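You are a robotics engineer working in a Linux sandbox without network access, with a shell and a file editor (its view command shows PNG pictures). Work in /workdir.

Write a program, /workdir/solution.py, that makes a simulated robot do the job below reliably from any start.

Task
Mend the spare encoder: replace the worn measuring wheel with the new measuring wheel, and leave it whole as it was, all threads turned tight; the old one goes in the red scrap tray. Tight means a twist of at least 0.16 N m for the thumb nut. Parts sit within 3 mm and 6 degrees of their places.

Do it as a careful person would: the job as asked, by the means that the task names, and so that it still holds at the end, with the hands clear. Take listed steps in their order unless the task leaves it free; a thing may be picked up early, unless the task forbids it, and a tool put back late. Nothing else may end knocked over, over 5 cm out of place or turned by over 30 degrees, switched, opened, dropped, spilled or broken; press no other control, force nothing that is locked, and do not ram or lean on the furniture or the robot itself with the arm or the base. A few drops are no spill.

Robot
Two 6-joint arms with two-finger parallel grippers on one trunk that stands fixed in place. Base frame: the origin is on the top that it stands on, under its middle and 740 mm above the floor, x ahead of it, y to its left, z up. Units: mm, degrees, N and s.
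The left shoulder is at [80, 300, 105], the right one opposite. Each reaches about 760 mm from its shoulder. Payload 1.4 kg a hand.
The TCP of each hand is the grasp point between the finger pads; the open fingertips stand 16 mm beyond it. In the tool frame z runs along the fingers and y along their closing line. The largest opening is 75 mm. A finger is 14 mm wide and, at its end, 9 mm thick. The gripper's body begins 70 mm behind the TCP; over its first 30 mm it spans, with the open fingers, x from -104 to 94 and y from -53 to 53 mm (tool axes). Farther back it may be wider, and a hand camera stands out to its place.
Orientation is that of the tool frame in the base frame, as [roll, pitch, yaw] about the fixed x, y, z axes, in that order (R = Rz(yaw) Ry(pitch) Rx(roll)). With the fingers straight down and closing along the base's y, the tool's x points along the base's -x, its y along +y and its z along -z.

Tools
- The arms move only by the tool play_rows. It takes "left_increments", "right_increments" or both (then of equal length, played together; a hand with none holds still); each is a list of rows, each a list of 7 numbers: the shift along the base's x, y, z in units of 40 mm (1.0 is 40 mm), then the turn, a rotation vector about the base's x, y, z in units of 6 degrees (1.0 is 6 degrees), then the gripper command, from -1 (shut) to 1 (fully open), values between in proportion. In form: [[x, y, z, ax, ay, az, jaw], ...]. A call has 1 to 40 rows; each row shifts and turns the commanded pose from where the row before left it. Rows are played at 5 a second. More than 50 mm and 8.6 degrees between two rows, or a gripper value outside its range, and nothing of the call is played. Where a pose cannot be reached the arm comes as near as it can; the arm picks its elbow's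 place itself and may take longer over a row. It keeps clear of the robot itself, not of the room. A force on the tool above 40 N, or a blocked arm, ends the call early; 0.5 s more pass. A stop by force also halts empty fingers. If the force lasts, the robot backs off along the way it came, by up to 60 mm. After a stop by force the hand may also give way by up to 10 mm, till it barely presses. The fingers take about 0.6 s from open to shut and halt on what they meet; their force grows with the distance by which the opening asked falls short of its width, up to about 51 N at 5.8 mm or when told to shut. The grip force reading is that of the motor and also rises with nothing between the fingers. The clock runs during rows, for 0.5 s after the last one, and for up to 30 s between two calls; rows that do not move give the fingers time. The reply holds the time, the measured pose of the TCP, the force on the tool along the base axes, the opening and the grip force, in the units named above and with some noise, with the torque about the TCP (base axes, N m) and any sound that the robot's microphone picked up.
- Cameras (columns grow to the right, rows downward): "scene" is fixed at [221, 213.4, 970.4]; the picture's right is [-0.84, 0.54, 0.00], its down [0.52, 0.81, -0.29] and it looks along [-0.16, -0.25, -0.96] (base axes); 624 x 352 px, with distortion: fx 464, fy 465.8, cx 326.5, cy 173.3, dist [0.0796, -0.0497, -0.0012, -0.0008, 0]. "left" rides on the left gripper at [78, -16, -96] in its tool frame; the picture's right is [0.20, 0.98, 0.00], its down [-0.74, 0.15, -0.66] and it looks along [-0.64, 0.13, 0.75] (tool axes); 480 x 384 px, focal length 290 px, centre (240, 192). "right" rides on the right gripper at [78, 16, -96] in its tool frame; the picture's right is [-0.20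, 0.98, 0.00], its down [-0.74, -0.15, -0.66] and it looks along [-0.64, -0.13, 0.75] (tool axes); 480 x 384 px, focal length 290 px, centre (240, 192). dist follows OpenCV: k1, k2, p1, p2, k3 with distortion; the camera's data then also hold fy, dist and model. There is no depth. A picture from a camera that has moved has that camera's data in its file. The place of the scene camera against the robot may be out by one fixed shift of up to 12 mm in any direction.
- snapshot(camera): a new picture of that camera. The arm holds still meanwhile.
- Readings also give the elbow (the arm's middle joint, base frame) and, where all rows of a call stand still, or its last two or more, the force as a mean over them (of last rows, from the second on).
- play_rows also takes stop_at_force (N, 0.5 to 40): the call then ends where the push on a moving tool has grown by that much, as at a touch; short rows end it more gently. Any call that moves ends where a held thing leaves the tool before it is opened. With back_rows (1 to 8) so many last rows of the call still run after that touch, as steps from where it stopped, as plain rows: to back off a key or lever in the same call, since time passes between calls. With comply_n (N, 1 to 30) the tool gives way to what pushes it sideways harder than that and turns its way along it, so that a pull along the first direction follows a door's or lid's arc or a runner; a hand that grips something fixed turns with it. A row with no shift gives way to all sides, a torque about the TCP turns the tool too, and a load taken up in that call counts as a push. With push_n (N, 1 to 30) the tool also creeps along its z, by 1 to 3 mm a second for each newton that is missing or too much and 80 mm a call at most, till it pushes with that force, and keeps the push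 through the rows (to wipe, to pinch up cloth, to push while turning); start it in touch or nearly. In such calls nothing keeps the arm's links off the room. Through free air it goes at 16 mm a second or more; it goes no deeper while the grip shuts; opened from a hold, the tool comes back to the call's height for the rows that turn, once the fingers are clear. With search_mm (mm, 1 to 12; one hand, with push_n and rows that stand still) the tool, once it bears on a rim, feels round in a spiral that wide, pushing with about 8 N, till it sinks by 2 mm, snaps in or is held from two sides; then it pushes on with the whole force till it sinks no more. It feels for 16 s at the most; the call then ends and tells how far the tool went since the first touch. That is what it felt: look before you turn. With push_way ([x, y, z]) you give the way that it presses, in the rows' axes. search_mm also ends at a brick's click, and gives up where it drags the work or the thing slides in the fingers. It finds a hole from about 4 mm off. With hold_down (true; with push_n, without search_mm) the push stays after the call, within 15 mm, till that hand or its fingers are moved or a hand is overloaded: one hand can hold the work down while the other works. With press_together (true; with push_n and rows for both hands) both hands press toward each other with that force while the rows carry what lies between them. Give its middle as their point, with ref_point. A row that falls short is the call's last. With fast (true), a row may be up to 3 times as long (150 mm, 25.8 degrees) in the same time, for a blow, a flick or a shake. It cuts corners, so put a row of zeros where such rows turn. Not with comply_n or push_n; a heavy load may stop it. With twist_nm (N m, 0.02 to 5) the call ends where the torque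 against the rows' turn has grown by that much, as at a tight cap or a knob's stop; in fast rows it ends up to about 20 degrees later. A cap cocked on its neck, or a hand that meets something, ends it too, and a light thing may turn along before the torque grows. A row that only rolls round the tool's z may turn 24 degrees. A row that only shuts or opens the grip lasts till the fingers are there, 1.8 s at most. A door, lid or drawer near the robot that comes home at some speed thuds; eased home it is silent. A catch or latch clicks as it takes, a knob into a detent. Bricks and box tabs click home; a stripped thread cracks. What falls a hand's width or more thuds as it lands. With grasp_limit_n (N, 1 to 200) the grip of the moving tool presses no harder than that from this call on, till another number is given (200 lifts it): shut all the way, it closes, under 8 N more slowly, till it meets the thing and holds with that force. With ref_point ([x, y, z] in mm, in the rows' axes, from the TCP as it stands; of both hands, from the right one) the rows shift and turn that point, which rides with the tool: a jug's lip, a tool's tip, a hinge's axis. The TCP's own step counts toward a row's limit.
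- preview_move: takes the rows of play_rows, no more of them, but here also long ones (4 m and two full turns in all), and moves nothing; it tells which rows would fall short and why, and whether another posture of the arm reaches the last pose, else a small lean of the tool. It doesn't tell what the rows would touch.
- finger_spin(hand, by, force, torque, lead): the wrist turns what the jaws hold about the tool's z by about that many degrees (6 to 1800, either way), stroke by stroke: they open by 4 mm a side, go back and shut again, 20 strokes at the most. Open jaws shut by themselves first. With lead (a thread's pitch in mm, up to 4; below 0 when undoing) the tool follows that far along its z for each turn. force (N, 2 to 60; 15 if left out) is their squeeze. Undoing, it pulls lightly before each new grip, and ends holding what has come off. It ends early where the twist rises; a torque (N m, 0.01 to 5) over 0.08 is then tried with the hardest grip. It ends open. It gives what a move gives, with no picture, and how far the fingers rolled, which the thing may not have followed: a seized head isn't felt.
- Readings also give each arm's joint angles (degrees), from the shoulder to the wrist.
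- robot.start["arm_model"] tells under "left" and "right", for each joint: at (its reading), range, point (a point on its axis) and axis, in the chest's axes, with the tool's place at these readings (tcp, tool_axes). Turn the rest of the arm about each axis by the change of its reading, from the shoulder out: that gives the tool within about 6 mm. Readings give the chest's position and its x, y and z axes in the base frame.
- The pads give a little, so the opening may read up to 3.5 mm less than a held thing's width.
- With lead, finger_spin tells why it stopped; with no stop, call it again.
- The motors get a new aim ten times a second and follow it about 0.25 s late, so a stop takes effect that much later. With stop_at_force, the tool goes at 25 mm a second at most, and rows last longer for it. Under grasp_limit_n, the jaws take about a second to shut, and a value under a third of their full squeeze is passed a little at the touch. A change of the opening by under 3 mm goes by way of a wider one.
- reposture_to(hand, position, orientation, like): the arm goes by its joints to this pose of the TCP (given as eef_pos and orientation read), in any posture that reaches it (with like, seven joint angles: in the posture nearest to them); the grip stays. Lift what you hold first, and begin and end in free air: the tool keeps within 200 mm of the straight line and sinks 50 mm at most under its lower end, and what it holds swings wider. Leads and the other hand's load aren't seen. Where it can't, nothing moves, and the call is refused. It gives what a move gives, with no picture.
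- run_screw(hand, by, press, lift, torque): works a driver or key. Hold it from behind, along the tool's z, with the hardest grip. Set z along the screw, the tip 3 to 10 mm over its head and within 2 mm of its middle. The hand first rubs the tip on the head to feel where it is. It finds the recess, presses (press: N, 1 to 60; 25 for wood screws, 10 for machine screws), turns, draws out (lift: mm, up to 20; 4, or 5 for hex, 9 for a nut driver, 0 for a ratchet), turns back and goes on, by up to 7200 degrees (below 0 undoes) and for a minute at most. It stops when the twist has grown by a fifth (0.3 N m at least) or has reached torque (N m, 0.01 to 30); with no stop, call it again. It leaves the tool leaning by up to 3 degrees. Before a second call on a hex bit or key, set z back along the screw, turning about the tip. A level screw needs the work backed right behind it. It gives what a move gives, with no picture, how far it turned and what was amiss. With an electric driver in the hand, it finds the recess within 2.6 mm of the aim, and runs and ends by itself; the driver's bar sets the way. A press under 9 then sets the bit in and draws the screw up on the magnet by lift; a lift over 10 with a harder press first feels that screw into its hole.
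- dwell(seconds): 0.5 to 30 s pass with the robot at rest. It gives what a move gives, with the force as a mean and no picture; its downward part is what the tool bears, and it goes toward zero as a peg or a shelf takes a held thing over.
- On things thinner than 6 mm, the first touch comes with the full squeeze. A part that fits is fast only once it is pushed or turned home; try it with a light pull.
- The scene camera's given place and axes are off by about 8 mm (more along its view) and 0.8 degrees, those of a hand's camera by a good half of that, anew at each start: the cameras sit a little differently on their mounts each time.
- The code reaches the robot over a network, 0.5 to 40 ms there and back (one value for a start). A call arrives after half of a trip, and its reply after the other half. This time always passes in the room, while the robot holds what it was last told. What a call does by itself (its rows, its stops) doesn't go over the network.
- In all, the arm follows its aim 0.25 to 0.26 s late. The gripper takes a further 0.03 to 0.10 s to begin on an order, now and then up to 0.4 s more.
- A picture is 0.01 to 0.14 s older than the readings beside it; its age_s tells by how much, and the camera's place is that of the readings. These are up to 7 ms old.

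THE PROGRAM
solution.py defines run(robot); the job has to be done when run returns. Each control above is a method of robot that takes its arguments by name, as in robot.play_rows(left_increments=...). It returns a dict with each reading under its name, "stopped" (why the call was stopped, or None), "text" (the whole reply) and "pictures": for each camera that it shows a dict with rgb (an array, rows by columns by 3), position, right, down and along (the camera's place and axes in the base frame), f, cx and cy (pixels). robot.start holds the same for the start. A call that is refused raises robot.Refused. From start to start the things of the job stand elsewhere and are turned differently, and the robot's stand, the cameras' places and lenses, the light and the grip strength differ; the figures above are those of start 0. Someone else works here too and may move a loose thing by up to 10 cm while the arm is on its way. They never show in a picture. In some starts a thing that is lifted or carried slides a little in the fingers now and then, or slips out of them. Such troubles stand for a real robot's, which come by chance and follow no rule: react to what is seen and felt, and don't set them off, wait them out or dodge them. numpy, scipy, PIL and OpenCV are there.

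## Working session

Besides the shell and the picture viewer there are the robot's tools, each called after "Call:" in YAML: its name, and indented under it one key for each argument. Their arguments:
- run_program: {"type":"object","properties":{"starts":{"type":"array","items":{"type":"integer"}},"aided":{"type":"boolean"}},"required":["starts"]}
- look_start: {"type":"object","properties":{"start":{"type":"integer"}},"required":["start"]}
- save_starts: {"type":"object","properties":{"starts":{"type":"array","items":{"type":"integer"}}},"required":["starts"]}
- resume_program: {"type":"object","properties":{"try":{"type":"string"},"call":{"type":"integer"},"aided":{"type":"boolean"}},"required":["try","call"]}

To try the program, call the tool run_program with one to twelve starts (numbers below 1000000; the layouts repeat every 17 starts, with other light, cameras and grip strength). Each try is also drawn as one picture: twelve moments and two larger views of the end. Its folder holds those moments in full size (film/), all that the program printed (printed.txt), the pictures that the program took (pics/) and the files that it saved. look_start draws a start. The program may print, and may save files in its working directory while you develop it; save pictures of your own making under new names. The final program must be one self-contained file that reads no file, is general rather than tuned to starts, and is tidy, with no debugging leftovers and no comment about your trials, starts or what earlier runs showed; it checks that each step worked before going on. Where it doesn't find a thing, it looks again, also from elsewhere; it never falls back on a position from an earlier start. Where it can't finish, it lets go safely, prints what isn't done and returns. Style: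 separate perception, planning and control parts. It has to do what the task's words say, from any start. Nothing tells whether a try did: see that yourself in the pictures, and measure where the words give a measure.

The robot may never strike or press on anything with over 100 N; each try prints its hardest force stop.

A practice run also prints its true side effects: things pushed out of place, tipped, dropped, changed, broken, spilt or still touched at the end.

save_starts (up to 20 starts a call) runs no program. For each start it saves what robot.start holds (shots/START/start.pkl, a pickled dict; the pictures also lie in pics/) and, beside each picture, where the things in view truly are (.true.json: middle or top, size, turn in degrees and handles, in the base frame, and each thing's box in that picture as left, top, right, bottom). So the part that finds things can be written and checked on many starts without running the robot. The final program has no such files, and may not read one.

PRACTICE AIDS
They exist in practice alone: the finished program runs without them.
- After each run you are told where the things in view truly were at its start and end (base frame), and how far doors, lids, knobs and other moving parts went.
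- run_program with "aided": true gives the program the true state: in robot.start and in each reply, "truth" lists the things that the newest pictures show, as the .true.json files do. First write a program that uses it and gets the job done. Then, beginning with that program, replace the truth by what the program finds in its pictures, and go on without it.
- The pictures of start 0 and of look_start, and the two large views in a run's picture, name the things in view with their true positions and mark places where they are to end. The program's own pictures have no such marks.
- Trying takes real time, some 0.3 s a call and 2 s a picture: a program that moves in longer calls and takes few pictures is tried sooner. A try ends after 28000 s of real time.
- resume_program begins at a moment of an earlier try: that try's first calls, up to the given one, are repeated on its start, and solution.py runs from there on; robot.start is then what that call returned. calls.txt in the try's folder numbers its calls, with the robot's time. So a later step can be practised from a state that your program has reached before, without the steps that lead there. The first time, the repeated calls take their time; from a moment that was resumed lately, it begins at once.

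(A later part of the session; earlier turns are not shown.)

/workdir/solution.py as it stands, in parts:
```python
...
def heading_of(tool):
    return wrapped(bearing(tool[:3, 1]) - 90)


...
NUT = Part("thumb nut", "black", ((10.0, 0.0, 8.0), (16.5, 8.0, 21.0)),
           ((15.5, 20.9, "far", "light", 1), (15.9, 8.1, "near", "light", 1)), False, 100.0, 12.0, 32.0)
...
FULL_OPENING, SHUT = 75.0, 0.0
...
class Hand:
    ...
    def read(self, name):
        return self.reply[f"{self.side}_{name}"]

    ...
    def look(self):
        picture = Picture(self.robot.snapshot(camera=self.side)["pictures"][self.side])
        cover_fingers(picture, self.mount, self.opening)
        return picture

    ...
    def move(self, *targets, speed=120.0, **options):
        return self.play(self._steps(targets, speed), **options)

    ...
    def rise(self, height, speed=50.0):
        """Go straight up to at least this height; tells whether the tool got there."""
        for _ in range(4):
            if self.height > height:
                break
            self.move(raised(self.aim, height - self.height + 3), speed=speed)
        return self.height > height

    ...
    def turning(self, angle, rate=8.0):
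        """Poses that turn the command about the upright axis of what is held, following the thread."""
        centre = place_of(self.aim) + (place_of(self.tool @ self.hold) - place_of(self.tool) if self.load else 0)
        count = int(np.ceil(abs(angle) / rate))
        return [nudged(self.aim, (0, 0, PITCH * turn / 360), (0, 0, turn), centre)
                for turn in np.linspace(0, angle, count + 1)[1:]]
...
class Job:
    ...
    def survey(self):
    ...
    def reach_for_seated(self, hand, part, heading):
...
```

```bash
cd /workdir && grep -n "" runs/013_start0/trace.txt | sed -n '/bore in hand -4.4/,/seated/p' | cut -c1-260 | head -48; grep "set down\|table thumb" -B1 runs/013_start0/trace.txt | cut -c1-220; tail -3 runs/013_start3/trace.txt | cut -c1-700
```

```text
229:## bore in hand -4.4 12.5
230:185 go<bring_over_stud<slide_on<do t308.9 l d[ -21.3 -151.7   83.6    0.2    0.7  -32.6] p[140.6, 58.5, 143.9] o[175.8, 4.2, 127.5] F[4.1, 8.5, -2.4] Mz0.11 w21.0 g51.0 
231:186 look<sight_encoder<bring_over_stud<slide_on<do left new m [144, 61, 124] y-83 t8; clamp [263, 33, 5] y-75 t0; thumb [284, 141, 11] y-4 t0; worn  [250, -166, 16] y-121 t0
232:## held new wheel 0.92 65 [ 2.7  0.2 29.4] [-7.8 -0.4]
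233:## bore in hand -4.9 12.1
234:## fix [ 8.  -2.8 -2.4  1.  -1.2 -0.5] 0.96 91
235:187 look<sight_encoder<bring_over_stud<slide_on<do left new m [144, 61, 124] y-83 t8; clamp [263, 33, 5] y-75 t0; thumb [284, 141, 11] y-4 t0; worn  [250, -166, 16] y-121 t0
236:## held new wheel 0.9 64 [ 2.8  0.2 29.4] [-7.9 -0.4]
237:## bore in hand -4.8 11.8
238:## fix [ 8.  -2.7 -2.4  1.  -1.2 -0.5] 0.97 92
239:## miss [-13.4 -28.7   2.   -6.7   2.7  -2. ]
240:188 _steer<settle<bring_over_stud<slide_on<do t310.8 l d[-10.7 -12.5   1.6  -4.2   2.1  -1.5] p[139.9, 57.6, 144.0] o[175.7, 4.4, 126.4] F[7.8, 8.1, -0.8] Mz0.13 w21.0 g50.6 
241:189 _steer<settle<bring_over_stud<slide_on<do t311.5 l d[-1.4  0.   1.5 -0.   2.  -0.8] p[140.8, 57.8, 143.9] o[176.1, 4.2, 125.3] F[4.6, 8.3, -2.9] Mz0.16 w21.0 g51.2 
242:190 _steer<settle<bring_over_stud<slide_on<do t312.2 l d[0.  0.  1.6 0.  0.  0.2] p[140.9, 57.7, 144.0] o[176.0, 4.3, 125.4] F[3.9, 8.3, -2.5] Mz0.16 w21.0 g50.9 
243:191 _steer<settle<bring_over_stud<slide_on<do t312.9 l d[0.  0.  1.5 0.  0.  0.1] p[140.8, 57.7, 144.2] o[176.1, 4.2, 125.4] F[4.3, 9.2, -4.4] Mz0.13 w21.0 g51.0 
244:192 _steer<settle<bring_over_stud<slide_on<do t313.6 l d[0.  0.  1.3 0.  0.  0.1] p[140.7, 57.7, 145.4] o[176.1, 4.3, 125.3] F[5.1, 9.6, -3.7] Mz0.06 w21.0 g51.1 
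245:## miss [-13.5 -27.9   0.5  -6.4   2.6   0.3]
246:193 _steer<lower<slide_on<do t314.4 l d[ 0.   0.  -4.   0.   0.   0.1] p[118.1, 23.7, 147.9] o[-173.8, 7.5, 125.3] F[-0.5, 1.6, -1.7] Mz-0.08 w21.0 g50.8 
247:194 _steer<lower<slide_on<do t315.1 l d[ 4.6  3.1 -4.   1.  -1.8  0.8] p[121.1, 23.0, 147.1] o[-174.8, 8.1, 126.2] F[0.4, 1.6, 0.3] Mz-0.11 w21.0 g50.9 
248:195 _steer<lower<slide_on<do t315.8 l d[ 3.1  3.4 -4.   1.  -1.3  0.3] p[123.7, 25.7, 143.4] o[-176.1, 8.0, 126.3] F[0.6, -0.8, 2.2] Mz0.0 w21.0 g51.1 
249:196 _steer<lower<slide_on<do t316.5 l d[ 1.8  2.1 -4.   0.6 -0.8  0.1] p[123.7, 26.0, 143.2] o[-176.3, 8.4, 126.3] F[2.7, -6.3, 6.8] Mz0.02 w21.0 g51.2 
250:197 _steer<lower<slide_on<do t317.3 l d[ 0.  0. -4. -0. -0.  0.] p[123.6, 26.1, 143.0] o[-176.2, 8.8, 126.4] F[1.1, -3.5, 9.2] Mz-0.08 w21.0 g51.1 
251:## gap 45.2 [ 3.6  3.7  2.9  1.8 -1.   0.2]
252:198 wiggle<slide_on<do t322.8 l d[-0.  -0.  -0.  -0.1  0.1 -0.3] p[125.6, 27.6, 142.5] o[-176.9, 9.8, 125.6] F[-0.4, 3.8, 4.4] Mz-0.06 w21.0 g51.3 
253:## gap 44.7 [1.6 2.2 3.4 2.2 0.1 0.9]
254:199 wiggle<slide_on<do t328.3 l d[-0.   0.   0.  -0.1  0.1 -0.3] p[126.3, 27.9, 142.6] o[-177.2, 9.7, 125.5] F[0.8, -0.5, 6.5] Mz-0.09 w21.0 g51.0 
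255:## gap 44.8 [0.9 1.9 3.3 1.9 0.3 1. ]
256:200 wiggle<slide_on<do t333.9 l d[ 0.  -0.  -0.  -0.1  0.1 -0.3] p[126.9, 30.0, 132.1] o[-178.1, 8.2, 125.6] F[0.3, 2.7, -2.1] Mz-0.09 w21.0 g50.4 
257:201 _steer<lower<slide_on<do t334.6 l d[ 0.2 -0.1 -4.   0.1  0.1  0.3] p[127.5, 30.0, 131.5] o[-178.1, 8.2, 126.0] F[1.8, -2.0, 1.2] Mz-0.01 w21.0 g50.5 
258:202 _steer<lower<slide_on<do t335.3 l d[-0.1 -0.1 -4.   0.1  0.1  0.1] p[127.5, 29.8, 127.6] o[-178.1, 8.2, 126.1] F[0.1, -1.8, 2.3] Mz-0.02 w21.0 g51.3 
259:203 _steer<lower<slide_on<do t336.0 l d[-0.1  0.  -4.   0.1  0.1  0.1] p[126.4, 29.5, 122.7] o[-178.1, 8.2, 126.1] F[0.2, 1.6, -0.2] Mz-0.12 w21.0 g51.1 
260:204 _steer<lower<slide_on<do t336.8 l d[ 0.4  0.2 -4.   0.1  0.1  0.1] p[126.7, 30.2, 121.3] o[-178.0, 8.1, 126.5] F[0.3, -1.1, 1.7] Mz-0.08 w21.0 g51.3 
261:205 _steer<lower<slide_on<do t337.5 l d[ 0.  0. -4. -0. -0.  0.] p[128.3, 30.4, 117.9] o[-178.1, 8.2, 126.7] F[0.6, 0.7, 3.1] Mz-0.08 w21.0 g50.6 
262:206 _steer<lower<slide_on<do t338.2 l d[-0.5 -0.3 -4.   0.1  0.1 -0.2] p[128.3, 30.4, 117.4] o[-178.1, 8.2, 126.7] F[0.1, -2.8, 6.9] Mz-0.01 w21.0 g51.2 
263:207 _steer<lower<slide_on<do t339.0 l d[ 0.  0. -4. -0. -0.  0.] p[128.3, 30.4, 114.8] o[-177.9, 8.5, 126.7] F[1.5, -1.7, 5.9] Mz0.0 w21.0 g51.2 
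264:208 _steer<lower<slide_on<do t339.8 l d[ 0.  0. -4. -0. -0.  0.] p[128.5, 30.5, 112.2] o[-177.9, 8.6, 126.7] F[0.2, -2.5, 7.8] Mz0.0 w21.0 g51.3 
265:## gap 14.3 [-1.3 -0.7 33.7  0.7  0.3 -0.4]
266:209 wiggle<slide_on<do t345.3 l d[-0.  -0.  -0.  -0.1  0.1 -0.3] p[128.2, 30.4, 100.0] o[-178.3, 8.0, 125.8] F[2.2, -3.3, 0.1] Mz-0.06 w21.0 g51.0 
267:210 _steer<lower<slide_on<do t346.0 l d[-0.5 -0.3 -4.  -0.1  0.1  0.2] p[128.4, 30.4, 99.7] o[-178.3, 8.0, 126.0] F[0.8, -0.2, 1.4] Mz-0.07 w21.0 g50.6 
268:211 _steer<lower<slide_on<do t346.7 l d[-0.6 -0.3 -4.  -0.1  0.1  0.1] p[127.5, 30.0, 98.7] o[-178.3, 8.0, 125.9] F[1.5, -2.1, 4.7] Mz-0.14 w21.0 g50.8 
269:212 _steer<lower<slide_on<do t347.5 l d[-0.1 -0.1 -4.  -0.1  0.1  0.2] p[127.6, 30.1, 98.6] o[-178.2, 8.3, 126.1] F[2.6, -6.4, 9.4] Mz-0.15 w21.0 g50.9 
270:213 _steer<lower<slide_on<do t348.2 l d[ 0.  0. -4. -0. -0.  0.] p[127.7, 30.2, 98.4] o[-177.9, 9.0, 126.2] F[1.7, -2.7, 9.7] Mz-0.13 w21.0 g51.6 
271:## gap 0.5 [-0.5 -0.4 47.5  1.   0.5  0.1]
272:214 relax<release<slide_on<do t348.9 l d[ 0.   0.   9.5 -0.  -0.   0. ] p[127.8, 30.4, 98.7] o[-177.9, 8.9, 126.2] F[0.6, 3.0, -0.4] Mz-0.14 w21.0 g50.9 
273:215 grip<release<slide_on<do t350.0 l d[ 0.  0.  0. -0. -0.  0.] p[125.7, 28.6, 98.8] o[-177.2, 8.9, 126.7] F[-0.2, 1.4, 0.9] Mz-0.07 w40.8 g0.0 
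274:216 rise<slide_on<do t351.6 l d[ 0.   0.  42.6 -0.  -0.   0. ] p[125.2, 30.2, 136.1] o[-177.4, 8.2, 127.0] F[-0.6, 3.6, -3.3] Mz-0.03 w40.8 g0.0 
275:217 rise<slide_on<do t352.3 l d[ 0.   0.   5.3 -0.  -0.   0. ] p[126.1, 28.9, 142.6] o[-177.2, 8.6, 127.0] F[-0.1, 3.7, -2.5] Mz-0.07 w40.8 g0.1 
276:218 look<sight_encoder<slide_on<do left new m [130, 30, 78] y-86 t0; clamp [263, 33, 5] y-75 t0; thumb [284, 141, 11] y-4 t0; worn  [250, -166, 16] y-121 t0
113 _steer<lower<set_down<lay_aside<do t235.6 l d[ 0.  0. -5. -0. -0.  0.] p[238.6, 116.4, 20.5] o[-179.1, 0.7, 134.8] F[1.8, -1.9, 8.4] Mz0.03 w32.0 g50.8 
## set down True [244.4 111.8  -4.6]
--
131 go<set_down<lay_aside<do t253.9 l d[ 135.2    2.8 -107.5    1.7   -0.4   23.1] p[264.7, 30.5, 41.0] o[-178.9, 0.0, 129.0] F[0.6, -0.9, 1.6] Mz0.02 w27.0 g50.9 
## set down True [269.8  26.4  23.9]
--
162 _steer<lower<set_down<put_in_tray<do t288.5 r d[ 0.  0. -5. -0. -0.  0.] p[250.8, -170.8, 33.3] o[179.7, 6.7, -143.3] F[1.1, 0.5, 10.1] Mz-0.02 w22.8 g50.8 
## set down True [ 249.3 -165.7    0.6]
--
256 look<sight_on_table<take_from_table<do left new m [130, 30, 78] y-86 t0; clamp [130, 30, 95] y-97 t0; thumb [284, 141, 11] y-4 t0; worn  [250, -166, 16] y-121 t0
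## table thumb nut [282.1 129.5   4.4] [0.1 0.1] 0.12 4
## bore in hand 14.8 3.5
193 go<bring_over_stud<slide_on<do t349.6 l d[ 133.1 -110.1   82.3   -0.5    1.7   26.5] p[12.0, 110.4, 84.9] o[-177.9, 8.9, 93.3] F[-2.5, 0.7, -2.8] Mz0.09 w20.7 g60.0 left hand out of reach, approached as far as the arm can: row 3 (row 3: the arm would meet the robot's body; short by 9.0 mm and 1.0 degrees)
## real time 411
```

```bash
cd /workdir && for s in 0 3; do grep "look\|grasp" runs/013_start$s/trace.txt | sed 's/<do//; s/ d\[[^]]*\]//' | cut -c1-230 | sed 's/^\([0-9]*\) look<\([a-z_]*\)<[a-z_<]* /\1 \2 /'; echo; done
```

```text
3 sight_encoder left new m [151, 184, 12] y-57 t0; clamp [130, 30, 95] y-90 t0; thumb [130, 30, 111] y-90 t0; worn  [130, 30, 78] y-90 t0
7 sight_encoder left new m [151, 184, 12] y-57 t0; clamp [130, 30, 95] y-90 t0; thumb [130, 30, 111] y-90 t0; worn  [130, 30, 78] y-90 t0
119 sight_encoder left new m [151, 184, 12] y-57 t0; clamp [130, 30, 95] y-90 t0; thumb [239, 117, 11] y-4 t0; worn  [130, 30, 78] y-90 t0
121 sight_encoder left new m [151, 184, 12] y-57 t0; clamp [130, 30, 95] y-90 t0; thumb [239, 117, 11] y-4 t0; worn  [130, 30, 78] y-90 t0
127 grip<grasp<lift_off t248.4 l p[130.2, 29.9, 107.1] o[-178.5, 0.4, 106.1] F[-0.8, -2.6, 0.8] Mz0.02 w27.0 g51.4 
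138 sight_encoder right new m [151, 184, 12] y-57 t0; clamp [263, 33, 5] y-75 t0; thumb [284, 141, 11] y-4 t0; worn  [130, 30, 78] y-90 t0
144 sight_encoder right new m [151, 184, 12] y-57 t0; clamp [263, 33, 5] y-75 t0; thumb [284, 141, 11] y-4 t0; worn  [130, 30, 78] y-90 t0
148 grip<grasp<lift_off t274.2 r p[138.9, 20.7, 99.4] o[179.8, 6.7, -99.7] F[-0.4, -0.8, 1.2] Mz-0.02 w23.1 g50.9 
153 look<put_in_tray right new m [151, 184, 12] y-57 t0; clamp [263, 33, 5] y-75 t0; thumb [284, 141, 11] y-4 t0; worn  [255, -170, 97] y-134 t0
172 sight_on_table left new m [151, 184, 12] y-57 t0; clamp [263, 33, 5] y-75 t0; thumb [284, 141, 11] y-4 t0; worn  [250, -166, 16] y-121 t0
177 sight_on_table left new m [151, 184, 12] y-57 t0; clamp [263, 33, 5] y-75 t0; thumb [284, 141, 11] y-4 t0; worn  [250, -166, 16] y-121 t0
181 grip<grasp<take_from_table t304.1 l p[149.8, 183.5, 30.0] o[-178.7, 7.8, 159.4] F[1.1, -1.2, 1.7] Mz0.0 w21.0 g50.9 
184 look<take_from_table left new m [150, 186, 41] y-52 t1; clamp [263, 33, 5] y-75 t0; thumb [284, 141, 11] y-4 t0; worn  [250, -166, 16] y-121 t0
186 sight_encoder left new m [144, 61, 124] y-83 t8; clamp [263, 33, 5] y-75 t0; thumb [284, 141, 11] y-4 t0; worn  [250, -166, 16] y-121 t0
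187 sight_encoder left new m [144, 61, 124] y-83 t8; clamp [263, 33, 5] y-75 t0; thumb [284, 141, 11] y-4 t0; worn  [250, -166, 16] y-121 t0
218 sight_encoder left new m [130, 30, 78] y-86 t0; clamp [263, 33, 5] y-75 t0; thumb [284, 141, 11] y-4 t0; worn  [250, -166, 16] y-121 t0
221 sight_on_table left new m [130, 30, 78] y-86 t0; clamp [263, 33, 5] y-75 t0; thumb [284, 141, 11] y-4 t0; worn  [250, -166, 16] y-121 t0
225 sight_on_table left new m [130, 30, 78] y-86 t0; clamp [263, 33, 5] y-75 t0; thumb [284, 141, 11] y-4 t0; worn  [250, -166, 16] y-121 t0
229 grip<grasp<take_from_table t360.9 l p[264.0, 33.5, 18.2] o[-178.8, 0.5, 127.8] F[-1.1, -0.7, 2.7] Mz0.0 w27.0 g50.9 
232 look<take_from_table left new m [130, 30, 78] y-86 t0; clamp [262, 37, 33] y-76 t2; thumb [284, 141, 11] y-4 t0; worn  [250, -166, 16] y-121 t0
234 sight_encoder left new m [130, 30, 78] y-86 t0; clamp [144, 20, 114] y-97 t5; thumb [284, 141, 11] y-4 t0; worn  [250, -166, 16] y-121 t0
235 sight_encoder left new m [130, 30, 78] y-86 t0; clamp [144, 20, 114] y-97 t5; thumb [284, 141, 11] y-4 t0; worn  [250, -166, 16] y-121 t0
253 sight_encoder left new m [130, 30, 78] y-86 t0; clamp [130, 30, 95] y-97 t0; thumb [284, 141, 11] y-4 t0; worn  [250, -166, 16] y-121 t0
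256 sight_on_table left new m [130, 30, 78] y-86 t0; clamp [130, 30, 95] y-97 t0; thumb [284, 141, 11] y-4 t0; worn  [250, -166, 16] y-121 t0

3 sight_encoder left new m [-1, 140, 12] y-55 t0; clamp [130, 30, 95] y-90 t0; thumb [130, 30, 111] y-90 t0; worn  [130, 30, 78] y-90 t0
7 sight_encoder left new m [-1, 140, 12] y-55 t0; clamp [130, 30, 95] y-90 t0; thumb [130, 30, 111] y-90 t0; worn  [130, 30, 78] y-90 t0
121 sight_encoder left new m [-1, 140, 12] y-55 t0; clamp [130, 30, 95] y-90 t0; thumb [204, 150, 11] y-5 t0; worn  [130, 30, 78] y-90 t0
124 sight_encoder left new m [-1, 140, 12] y-55 t0; clamp [130, 30, 95] y-90 t0; thumb [204, 150, 11] y-5 t0; worn  [130, 30, 78] y-90 t0
129 grip<grasp<lift_off t285.8 l p[126.9, 28.0, 111.3] o[-178.9, 1.2, 106.4] F[0.9, -0.8, 2.1] Mz0.06 w27.3 g60.0 
146 sight_encoder right new m [-1, 140, 12] y-55 t0; clamp [257, 76, 5] y-72 t0; thumb [204, 150, 11] y-5 t0; worn  [130, 30, 78] y-90 t0
150 sight_encoder right new m [-1, 140, 12] y-55 t0; clamp [257, 76, 5] y-72 t0; thumb [204, 150, 11] y-5 t0; worn  [130, 30, 78] y-90 t0
154 grip<grasp<lift_off t313.6 r p[120.2, 32.5, 101.7] o[177.4, 10.1, -104.9] F[0.9, 4.8, 1.9] Mz0.02 w23.1 g60.3 
160 look<put_in_tray right new m [-1, 140, 12] y-55 t0; clamp [257, 76, 5] y-72 t0; thumb [204, 150, 11] y-5 t0; worn  [105, -134, 100] y-109 t1
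179 sight_on_table left new m [-1, 140, 12] y-55 t0; clamp [257, 76, 5] y-72 t0; thumb [204, 150, 11] y-5 t0; worn  [119, -141, 16] y-110 t0
184 sight_on_table left new m [-1, 140, 12] y-55 t0; clamp [257, 76, 5] y-72 t0; thumb [204, 150, 11] y-5 t0; worn  [119, -141, 16] y-110 t0
189 grip<grasp<take_from_table t346.4 l p[-8.0, 137.6, 33.2] o[-178.8, 8.8, 86.4] F[1.2, 1.0, 1.7] Mz0.01 w20.7 g60.7 
192 look<take_from_table left new m [0, 142, 41] y-67 t1; clamp [257, 76, 5] y-72 t0; thumb [204, 150, 11] y-5 t0; worn  [119, -141, 16] y-110 t0
```

```bash
cd /workdir && cat src/[a-z]_*.py > /tmp/base.py && cat > /tmp/exp.py <<'E'

def run(robot):
    j=Job(robot); j.survey(); hand=j.hands[0]
    grip=j.reach_for_seated(hand,NUT,-135)
    def rec(tag): print(tag,'head',round(heading_of(hand.tool),1),'aim',round(heading_of(hand.aim),1),'Mz',hand.read('moment')[2],'g',hand.read('grasp_force'),'w',hand.opening,[ (x['yaw'],x['centre'][2]) for x in hand.reply['truth']['things' ] if x['name'][:5]=='thumb'] if isinstance(hand.reply.get('truth'),dict) else [ (x['yaw'],x['centre'][2]) for x in hand.reply.get('truth',[]) if x['name'][:5]=='thumb'],hand.reply['stopped'])
    hand.grip(SHUT)
    for k in range(8): hand.move(*hand.turning(3)); rec('undo')
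    hand.move(*hand.turning(66)); hand.look(); rec('loose')
    h=hand.move(*hand.turning(-120,8),twist_nm=0.1); rec('fast stop'); print(hand.reply['text'][-300:]); hand.look(); rec('seen')
    hand.move(*hand.turning(70)); hand.look(); rec('loose')
    h=hand.move(*hand.turning(-100,3),twist_nm=0.25); rec('slow stop'); print(hand.reply['text'][-300:]); hand.look(); rec('seen')
    hand.move(*hand.turning(70)); hand.look(); rec('loose')
    hand.grip(46); hand.grip(SHUT,grasp_limit_n=12); rec('light')
    hand.move(*hand.turning(-50)); rec('light turn')
    for k in range(8): hand.move(*hand.turning(-6)); rec('light step')
    hand.look(); rec('seen')
    hand.grip(46); hand.move(*hand.turning(100)); hand.grip(SHUT,grasp_limit_n=200); rec('full')
    for k in range(30):
        hand.move(*hand.turning(-3)); rec('step')
        if k%5==4: hand.look(); rec('seen')
    hand.grip(46); hand.rise(150)
E
cat /tmp/base.py /tmp/exp.py dev/tail.py > solution.py
```

```text
(no output)
```

Call:
run_program:
  starts: [0]
  aided: true

```text
start 0: the program ran to its end; ended at 86 s after 83 calls; force stops 0; side effects: none; picture: runs/014_start0/film.png
truly, at the start (base frame, mm): new measuring wheel middle [151.0, 184.0, 12.0], turned -57.0 degrees; thumb nut middle [130.0, 30.0, 111.0], turned -90.0 degrees; worn measuring wheel middle [130.0, 30.0, 78.0], turned -90.0 degrees; red scrap tray top [245.0, -165.0, 4.0], turned -91.0 degrees; scrap tray middle [245.0, -165.0, 14.0], turned -91.0 degrees
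truly, at the end (base frame, mm): new measuring wheel middle [151.0, 184.0, 12.0], turned -57.0 degrees; clamp washer middle [130.0, 30.0, 95.0], turned -90.0 degrees; thumb nut middle [130.0, 30.0, 111.0], turned -90.0 degrees; worn measuring wheel middle [130.0, 30.0, 78.0], turned -90.0 degrees; red scrap tray top [245.0, -165.0, 4.0], turned -91.0 degrees; scrap tray middle [245.0, -165.0, 14.0], turned -91.0 degrees
step head -62.2 aim -64.4 Mz 0.28 g 51.0 w 32.3 [(-80.0, 111.0)] None
step head -64.9 aim -67.4 Mz 0.36 g 51.0 w 32.1 [(-82.0, 111.0)] None
step head -67.6 aim -70.4 Mz 0.34 g 51.1 w 32.1 [(-84.0, 111.0)] None
step head -70.7 aim -73.4 Mz 0.4 g 50.9 w 32.1 [(-87.0, 111.0)] None
seen head -70.7 aim -73.4 Mz 0.4 g 50.9 w 32.1 [(-87.0, 111.0)] None
step head -73.5 aim -76.4 Mz 0.33 g 50.5 w 32.1 [(-90.0, 111.0)] None
step head -75.2 aim -79.4 Mz 0.6 g 50.8 w 32.1 [(-90.0, 111.0)] None
step head -76.9 aim -82.4 Mz 0.83 g 51.0 w 32.1 [(-90.0, 111.0)] None
step head -78.7 aim -85.4 Mz 1.03 g 51.4 w 32.2 [(-90.0, 111.0)] None
step head -81.9 aim -88.4 Mz 0.89 g 50.8 w 32.3 [(-90.0, 111.0)] None
seen head -81.9 aim -88.4 Mz 0.89 g 50.8 w 32.3 [(-90.0, 111.0)] None
step head -85.8 aim -91.4 Mz 0.73 g 51.0 w 32.7 [(-90.0, 111.0)] None
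step head -89.2 aim -94.4 Mz 0.66 g 51.0 w 32.8 [(-90.0, 111.0)] None
step head -93.0 aim -97.4 Mz 0.55 g 50.9 w 32.8 [(-90.0, 111.0)] None
step head -97.1 aim -100.4 Mz 0.39 g 51.0 w 32.5 [(-90.0, 111.0)] None
step head -101.0 aim -103.4 Mz 0.23 g 50.5 w 32.3 [(-90.0, 111.0)] None
seen head -101.0 aim -103.4 Mz 0.23 g 50.5 w 32.3 [(-90.0, 111.0)] None
step head -103.7 aim -106.4 Mz 0.37 g 50.7 w 32.3 [(-90.0, 111.0)] None
step head -105.6 aim -109.4 Mz 0.54 g 51.0 w 31.9 [(-90.0, 111.0)] None
step head -107.2 aim -112.4 Mz 0.75 g 51.4 w 31.9 [(-90.0, 111.0)] None
step head -109.2 aim -115.4 Mz 0.8 g 50.9 w 32.1 [(-90.0, 111.0)] None
step head -111.7 aim -118.4 Mz 0.92 g 51.1 w 32.3 [(-90.0, 111.0)] None
seen head -111.7 aim -118.4 Mz 0.92 g 51.1 w 32.3 [(-90.0, 111.0)] None
step head -115.7 aim -121.4 Mz 0.82 g 51.0 w 32.5 [(-90.0, 111.0)] None
step head -119.7 aim -124.4 Mz 0.68 g 51.1 w 32.7 [(-90.0, 111.0)] None
step head -125.1 aim -127.4 Mz 0.3 g 51.3 w 32.2 [(-90.0, 111.0)] None
step head -128.0 aim -130.4 Mz 0.45 g 51.6 w 31.8 [(-90.0, 111.0)] None
step head -130.0 aim -133.4 Mz 0.41 g 50.9 w 31.6 [(-90.0, 111.0)] None
seen head -130.0 aim -133.4 Mz 0.41 g 50.9 w 31.6 [(-90.0, 111.0)] None
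step head -132.7 aim -136.4 Mz 0.49 g 50.8 w 31.8 [(-90.0, 111.0)] None
step head -135.3 aim -139.4 Mz 0.55 g 51.2 w 31.8 [(-90.0, 111.0)] None
step head -141.9 aim -142.4 Mz 0.01 g 51.7 w 30.0 [(-90.0, 111.0)] None
step head -145.6 aim -145.4 Mz 0.04 g 51.0 w 29.0 [(-90.0, 111.0)] None
step head -148.0 aim -148.4 Mz 0.11 g 50.8 w 28.5 [(-90.0, 111.0)] None
seen head -148.0 aim -148.4 Mz 0.11 g 50.8 w 28.5 [(-90.0, 111.0)] None
real time 181
```

```bash
cd /workdir && cut -c1-200 runs/014_start0/printed.txt | grep -v "^right\|^left\|^chest"; grep -i "crack\|sound\|micro" runs/014_start0/trace.txt | cut -c1-300
```

```text
mount 1.0 [ 1.2  3.3 -1.5 -0.2  0.1  0.2]
mount 0.9871794871794872 [ 2.6 -1.3 -7.5 -0.1  0.1  0.5]
encoder [136.  26.   0.] [array([ 252.4, -173.6,    0. ]), array([156.4, 180. ,   0. ])]
fix [ 5.9 -4.  -3.6  0.7 -0.8 -0.6] 0.98 83
fix [ 6.1 -4.8 -3.9  0.8 -0.4 -0.9] 0.88 107
miss [ 0.5 -0.3  2.2 -0.5 -0.2  0.1]
undo head -134.7 aim -132.1 Mz -0.36 g 50.4 w 32.2 [(-90.0, 111.0)] None
undo head -132.1 aim -129.1 Mz -0.29 g 51.0 w 32.2 [(-87.0, 111.0)] None
undo head -129.2 aim -126.1 Mz -0.41 g 51.5 w 32.2 [(-85.0, 111.0)] None
undo head -126.1 aim -123.1 Mz -0.4 g 51.0 w 32.2 [(-82.0, 111.0)] None
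undo head -123.1 aim -120.1 Mz -0.33 g 51.4 w 32.2 [(-79.0, 111.0)] None
undo head -119.3 aim -117.1 Mz -0.25 g 51.1 w 32.2 [(-75.0, 111.0)] None
undo head -116.4 aim -114.1 Mz -0.26 g 51.3 w 32.2 [(-72.0, 111.0)] None
undo head -113.0 aim -111.1 Mz -0.2 g 51.0 w 32.2 [(-68.0, 111.0)] None
loose head -46.1 aim -45.1 Mz -0.15 g 51.5 w 32.2 [(-1.0, 111.0)] None
fast stop head -121.4 aim -121.4 Mz -0.19 g 51.0 w 32.2 [(-77.0, 111.0)] stopped in row 11 (left hand): the torque grew by the amount asked; the commanded pose is now the measured one
lbow: [102.1, -300.0, 369.6]
stopped in row 11 (left hand): the torque grew by the amount asked; the commanded pose is now the measured one
seen head -121.4 aim -121.4 Mz -0.19 g 51.0 w 32.2 [(-77.0, 111.0)] stopped in row 11 (left hand): the torque grew by the amount asked; the commanded pose is now the measured one
loose head -51.7 aim -51.4 Mz -0.13 g 51.4 w 32.2 [(-7.0, 111.0)] None
slow stop head -130.4 aim -130.4 Mz -0.16 g 50.0 w 32.2 [(-85.0, 111.0)] stopped in row 29 (left hand): the torque grew by the amount asked; the commanded pose is now the measured one
lbow: [102.1, -300.0, 369.6]
stopped in row 29 (left hand): the torque grew by the amount asked; the commanded pose is now the measured one
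seen head -130.4 aim -130.4 Mz -0.16 g 50.0 w 32.2 [(-85.0, 111.0)] stopped in row 29 (left hand): the torque grew by the amount asked; the commanded pose is now the measured one
loose head -61.5 aim -60.4 Mz -0.1 g 50.8 w 32.2 [(-17.0, 111.0)] None
light head -60.7 aim -60.4 Mz -0.06 g 8.4 w 32.6 [(-16.0, 111.0)] None
light turn head -108.9 aim -110.4 Mz 0.12 g 8.0 w 32.6 [(-64.0, 111.0)] None
light step head -114.9 aim -116.4 Mz 0.11 g 8.1 w 32.6 [(-69.0, 111.0)] None
light step head -120.4 aim -122.4 Mz 0.23 g 7.9 w 32.7 [(-74.0, 111.0)] None
light step head -126.2 aim -128.4 Mz 0.29 g 9.7 w 32.9 [(-77.0, 111.0)] None
light step head -131.9 aim -134.4 Mz 0.29 g 10.7 w 33.4 [(-80.0, 111.0)] None
light step head -138.6 aim -140.4 Mz 0.31 g 12.7 w 33.6 [(-80.0, 111.0)] None
light step head -144.2 aim -146.4 Mz 0.18 g 12.1 w 33.6 [(-80.0, 111.0)] None
light step head -150.8 aim -152.4 Mz 0.15 g 10.8 w 33.1 [(-80.0, 111.0)] None
light step head -156.7 aim -158.4 Mz 0.3 g 7.9 w 32.7 [(-80.0, 111.0)] None
seen head -156.7 aim -158.4 Mz 0.3 g 7.9 w 32.7 [(-80.0, 111.0)] None
full head -58.9 aim -58.4 Mz -0.02 g 50.9 w 32.4 [(-80.0, 111.0)] None
step head -59.6 aim -61.4 Mz 0.24 g 50.4 w 32.4 [(-80.0, 111.0)] None
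step head -62.2 aim -64.4 Mz 0.28 g 51.0 w 32.3 [(-80.0, 111.0)] None
step head -64.9 aim -67.4 Mz 0.36 g 51.0 w 32.1 [(-82.0, 111.0)] None
step head -67.6 aim -70.4 Mz 0.34 g 51.1 w 32.1 [(-84.0, 111.0)] None
step head -70.7 aim -73.4 Mz 0.4 g 50.9 w 32.1 [(-87.0, 111.0)] None
seen head -70.7 aim -73.4 Mz 0.4 g 50.9 w 32.1 [(-87.0, 111.0)] None
step head -73.5 aim -76.4 Mz 0.33 g 50.5 w 32.1 [(-90.0, 111.0)] None
step head -75.2 aim -79.4 Mz 0.6 g 50.8 w 32.1 [(-90.0, 111.0)] None
step head -76.9 aim -82.4 Mz 0.83 g 51.0 w 32.1 [(-90.0, 111.0)] None
step head -78.7 aim -85.4 Mz 1.03 g 51.4 w 32.2 [(-90.0, 111.0)] None
step head -81.9 aim -88.4 Mz 0.89 g 50.8 w 32.3 [(-90.0, 111.0)] None
seen head -81.9 aim -88.4 Mz 0.89 g 50.8 w 32.3 [(-90.0, 111.0)] None
step head -85.8 aim -91.4 Mz 0.73 g 51.0 w 32.7 [(-90.0, 111.0)] None
step head -89.2 aim -94.4 Mz 0.66 g 51.0 w 32.8 [(-90.0, 111.0)] None
step head -93.0 aim -97.4 Mz 0.55 g 50.9 w 32.8 [(-90.0, 111.0)] None
step head -97.1 aim -100.4 Mz 0.39 g 51.0 w 32.5 [(-90.0, 111.0)] None
step head -101.0 aim -103.4 Mz 0.23 g 50.5 w 32.3 [(-90.0, 111.0)] None
seen head -101.0 aim -103.4 Mz 0.23 g 50.5 w 32.3 [(-90.0, 111.0)] None
step head -103.7 aim -106.4 Mz 0.37 g 50.7 w 32.3 [(-90.0, 111.0)] None
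step head -105.6 aim -109.4 Mz 0.54 g 51.0 w 31.9 [(-90.0, 111.0)] None
step head -107.2 aim -112.4 Mz 0.75 g 51.4 w 31.9 [(-90.0, 111.0)] None
step head -109.2 aim -115.4 Mz 0.8 g 50.9 w 32.1 [(-90.0, 111.0)] None
step head -111.7 aim -118.4 Mz 0.92 g 51.1 w 32.3 [(-90.0, 111.0)] None
seen head -111.7 aim -118.4 Mz 0.92 g 51.1 w 32.3 [(-90.0, 111.0)] None
step head -115.7 aim -121.4 Mz 0.82 g 51.0 w 32.5 [(-90.0, 111.0)] None
step head -119.7 aim -124.4 Mz 0.68 g 51.1 w 32.7 [(-90.0, 111.0)] None
step head -125.1 aim -127.4 Mz 0.3 g 51.3 w 32.2 [(-90.0, 111.0)] None
step head -128.0 aim -130.4 Mz 0.45 g 51.6 w 31.8 [(-90.0, 111.0)] None
step head -130.0 aim -133.4 Mz 0.41 g 50.9 w 31.6 [(-90.0, 111.0)] None
seen head -130.0 aim -133.4 Mz 0.41 g 50.9 w 31.6 [(-90.0, 111.0)] None
step head -132.7 aim -136.4 Mz 0.49 g 50.8 w 31.8 [(-90.0, 111.0)] None
step head -135.3 aim -139.4 Mz 0.55 g 51.2 w 31.8 [(-90.0, 111.0)] None
step head -141.9 aim -142.4 Mz 0.01 g 51.7 w 30.0 [(-90.0, 111.0)] None
step head -145.6 aim -145.4 Mz 0.04 g 51.0 w 29.0 [(-90.0, 111.0)] None
step head -148.0 aim -148.4 Mz 0.11 g 50.8 w 28.5 [(-90.0, 111.0)] None
seen head -148.0 aim -148.4 Mz 0.11 g 50.8 w 28.5 [(-90.0, 111.0)] None
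real time 181
```

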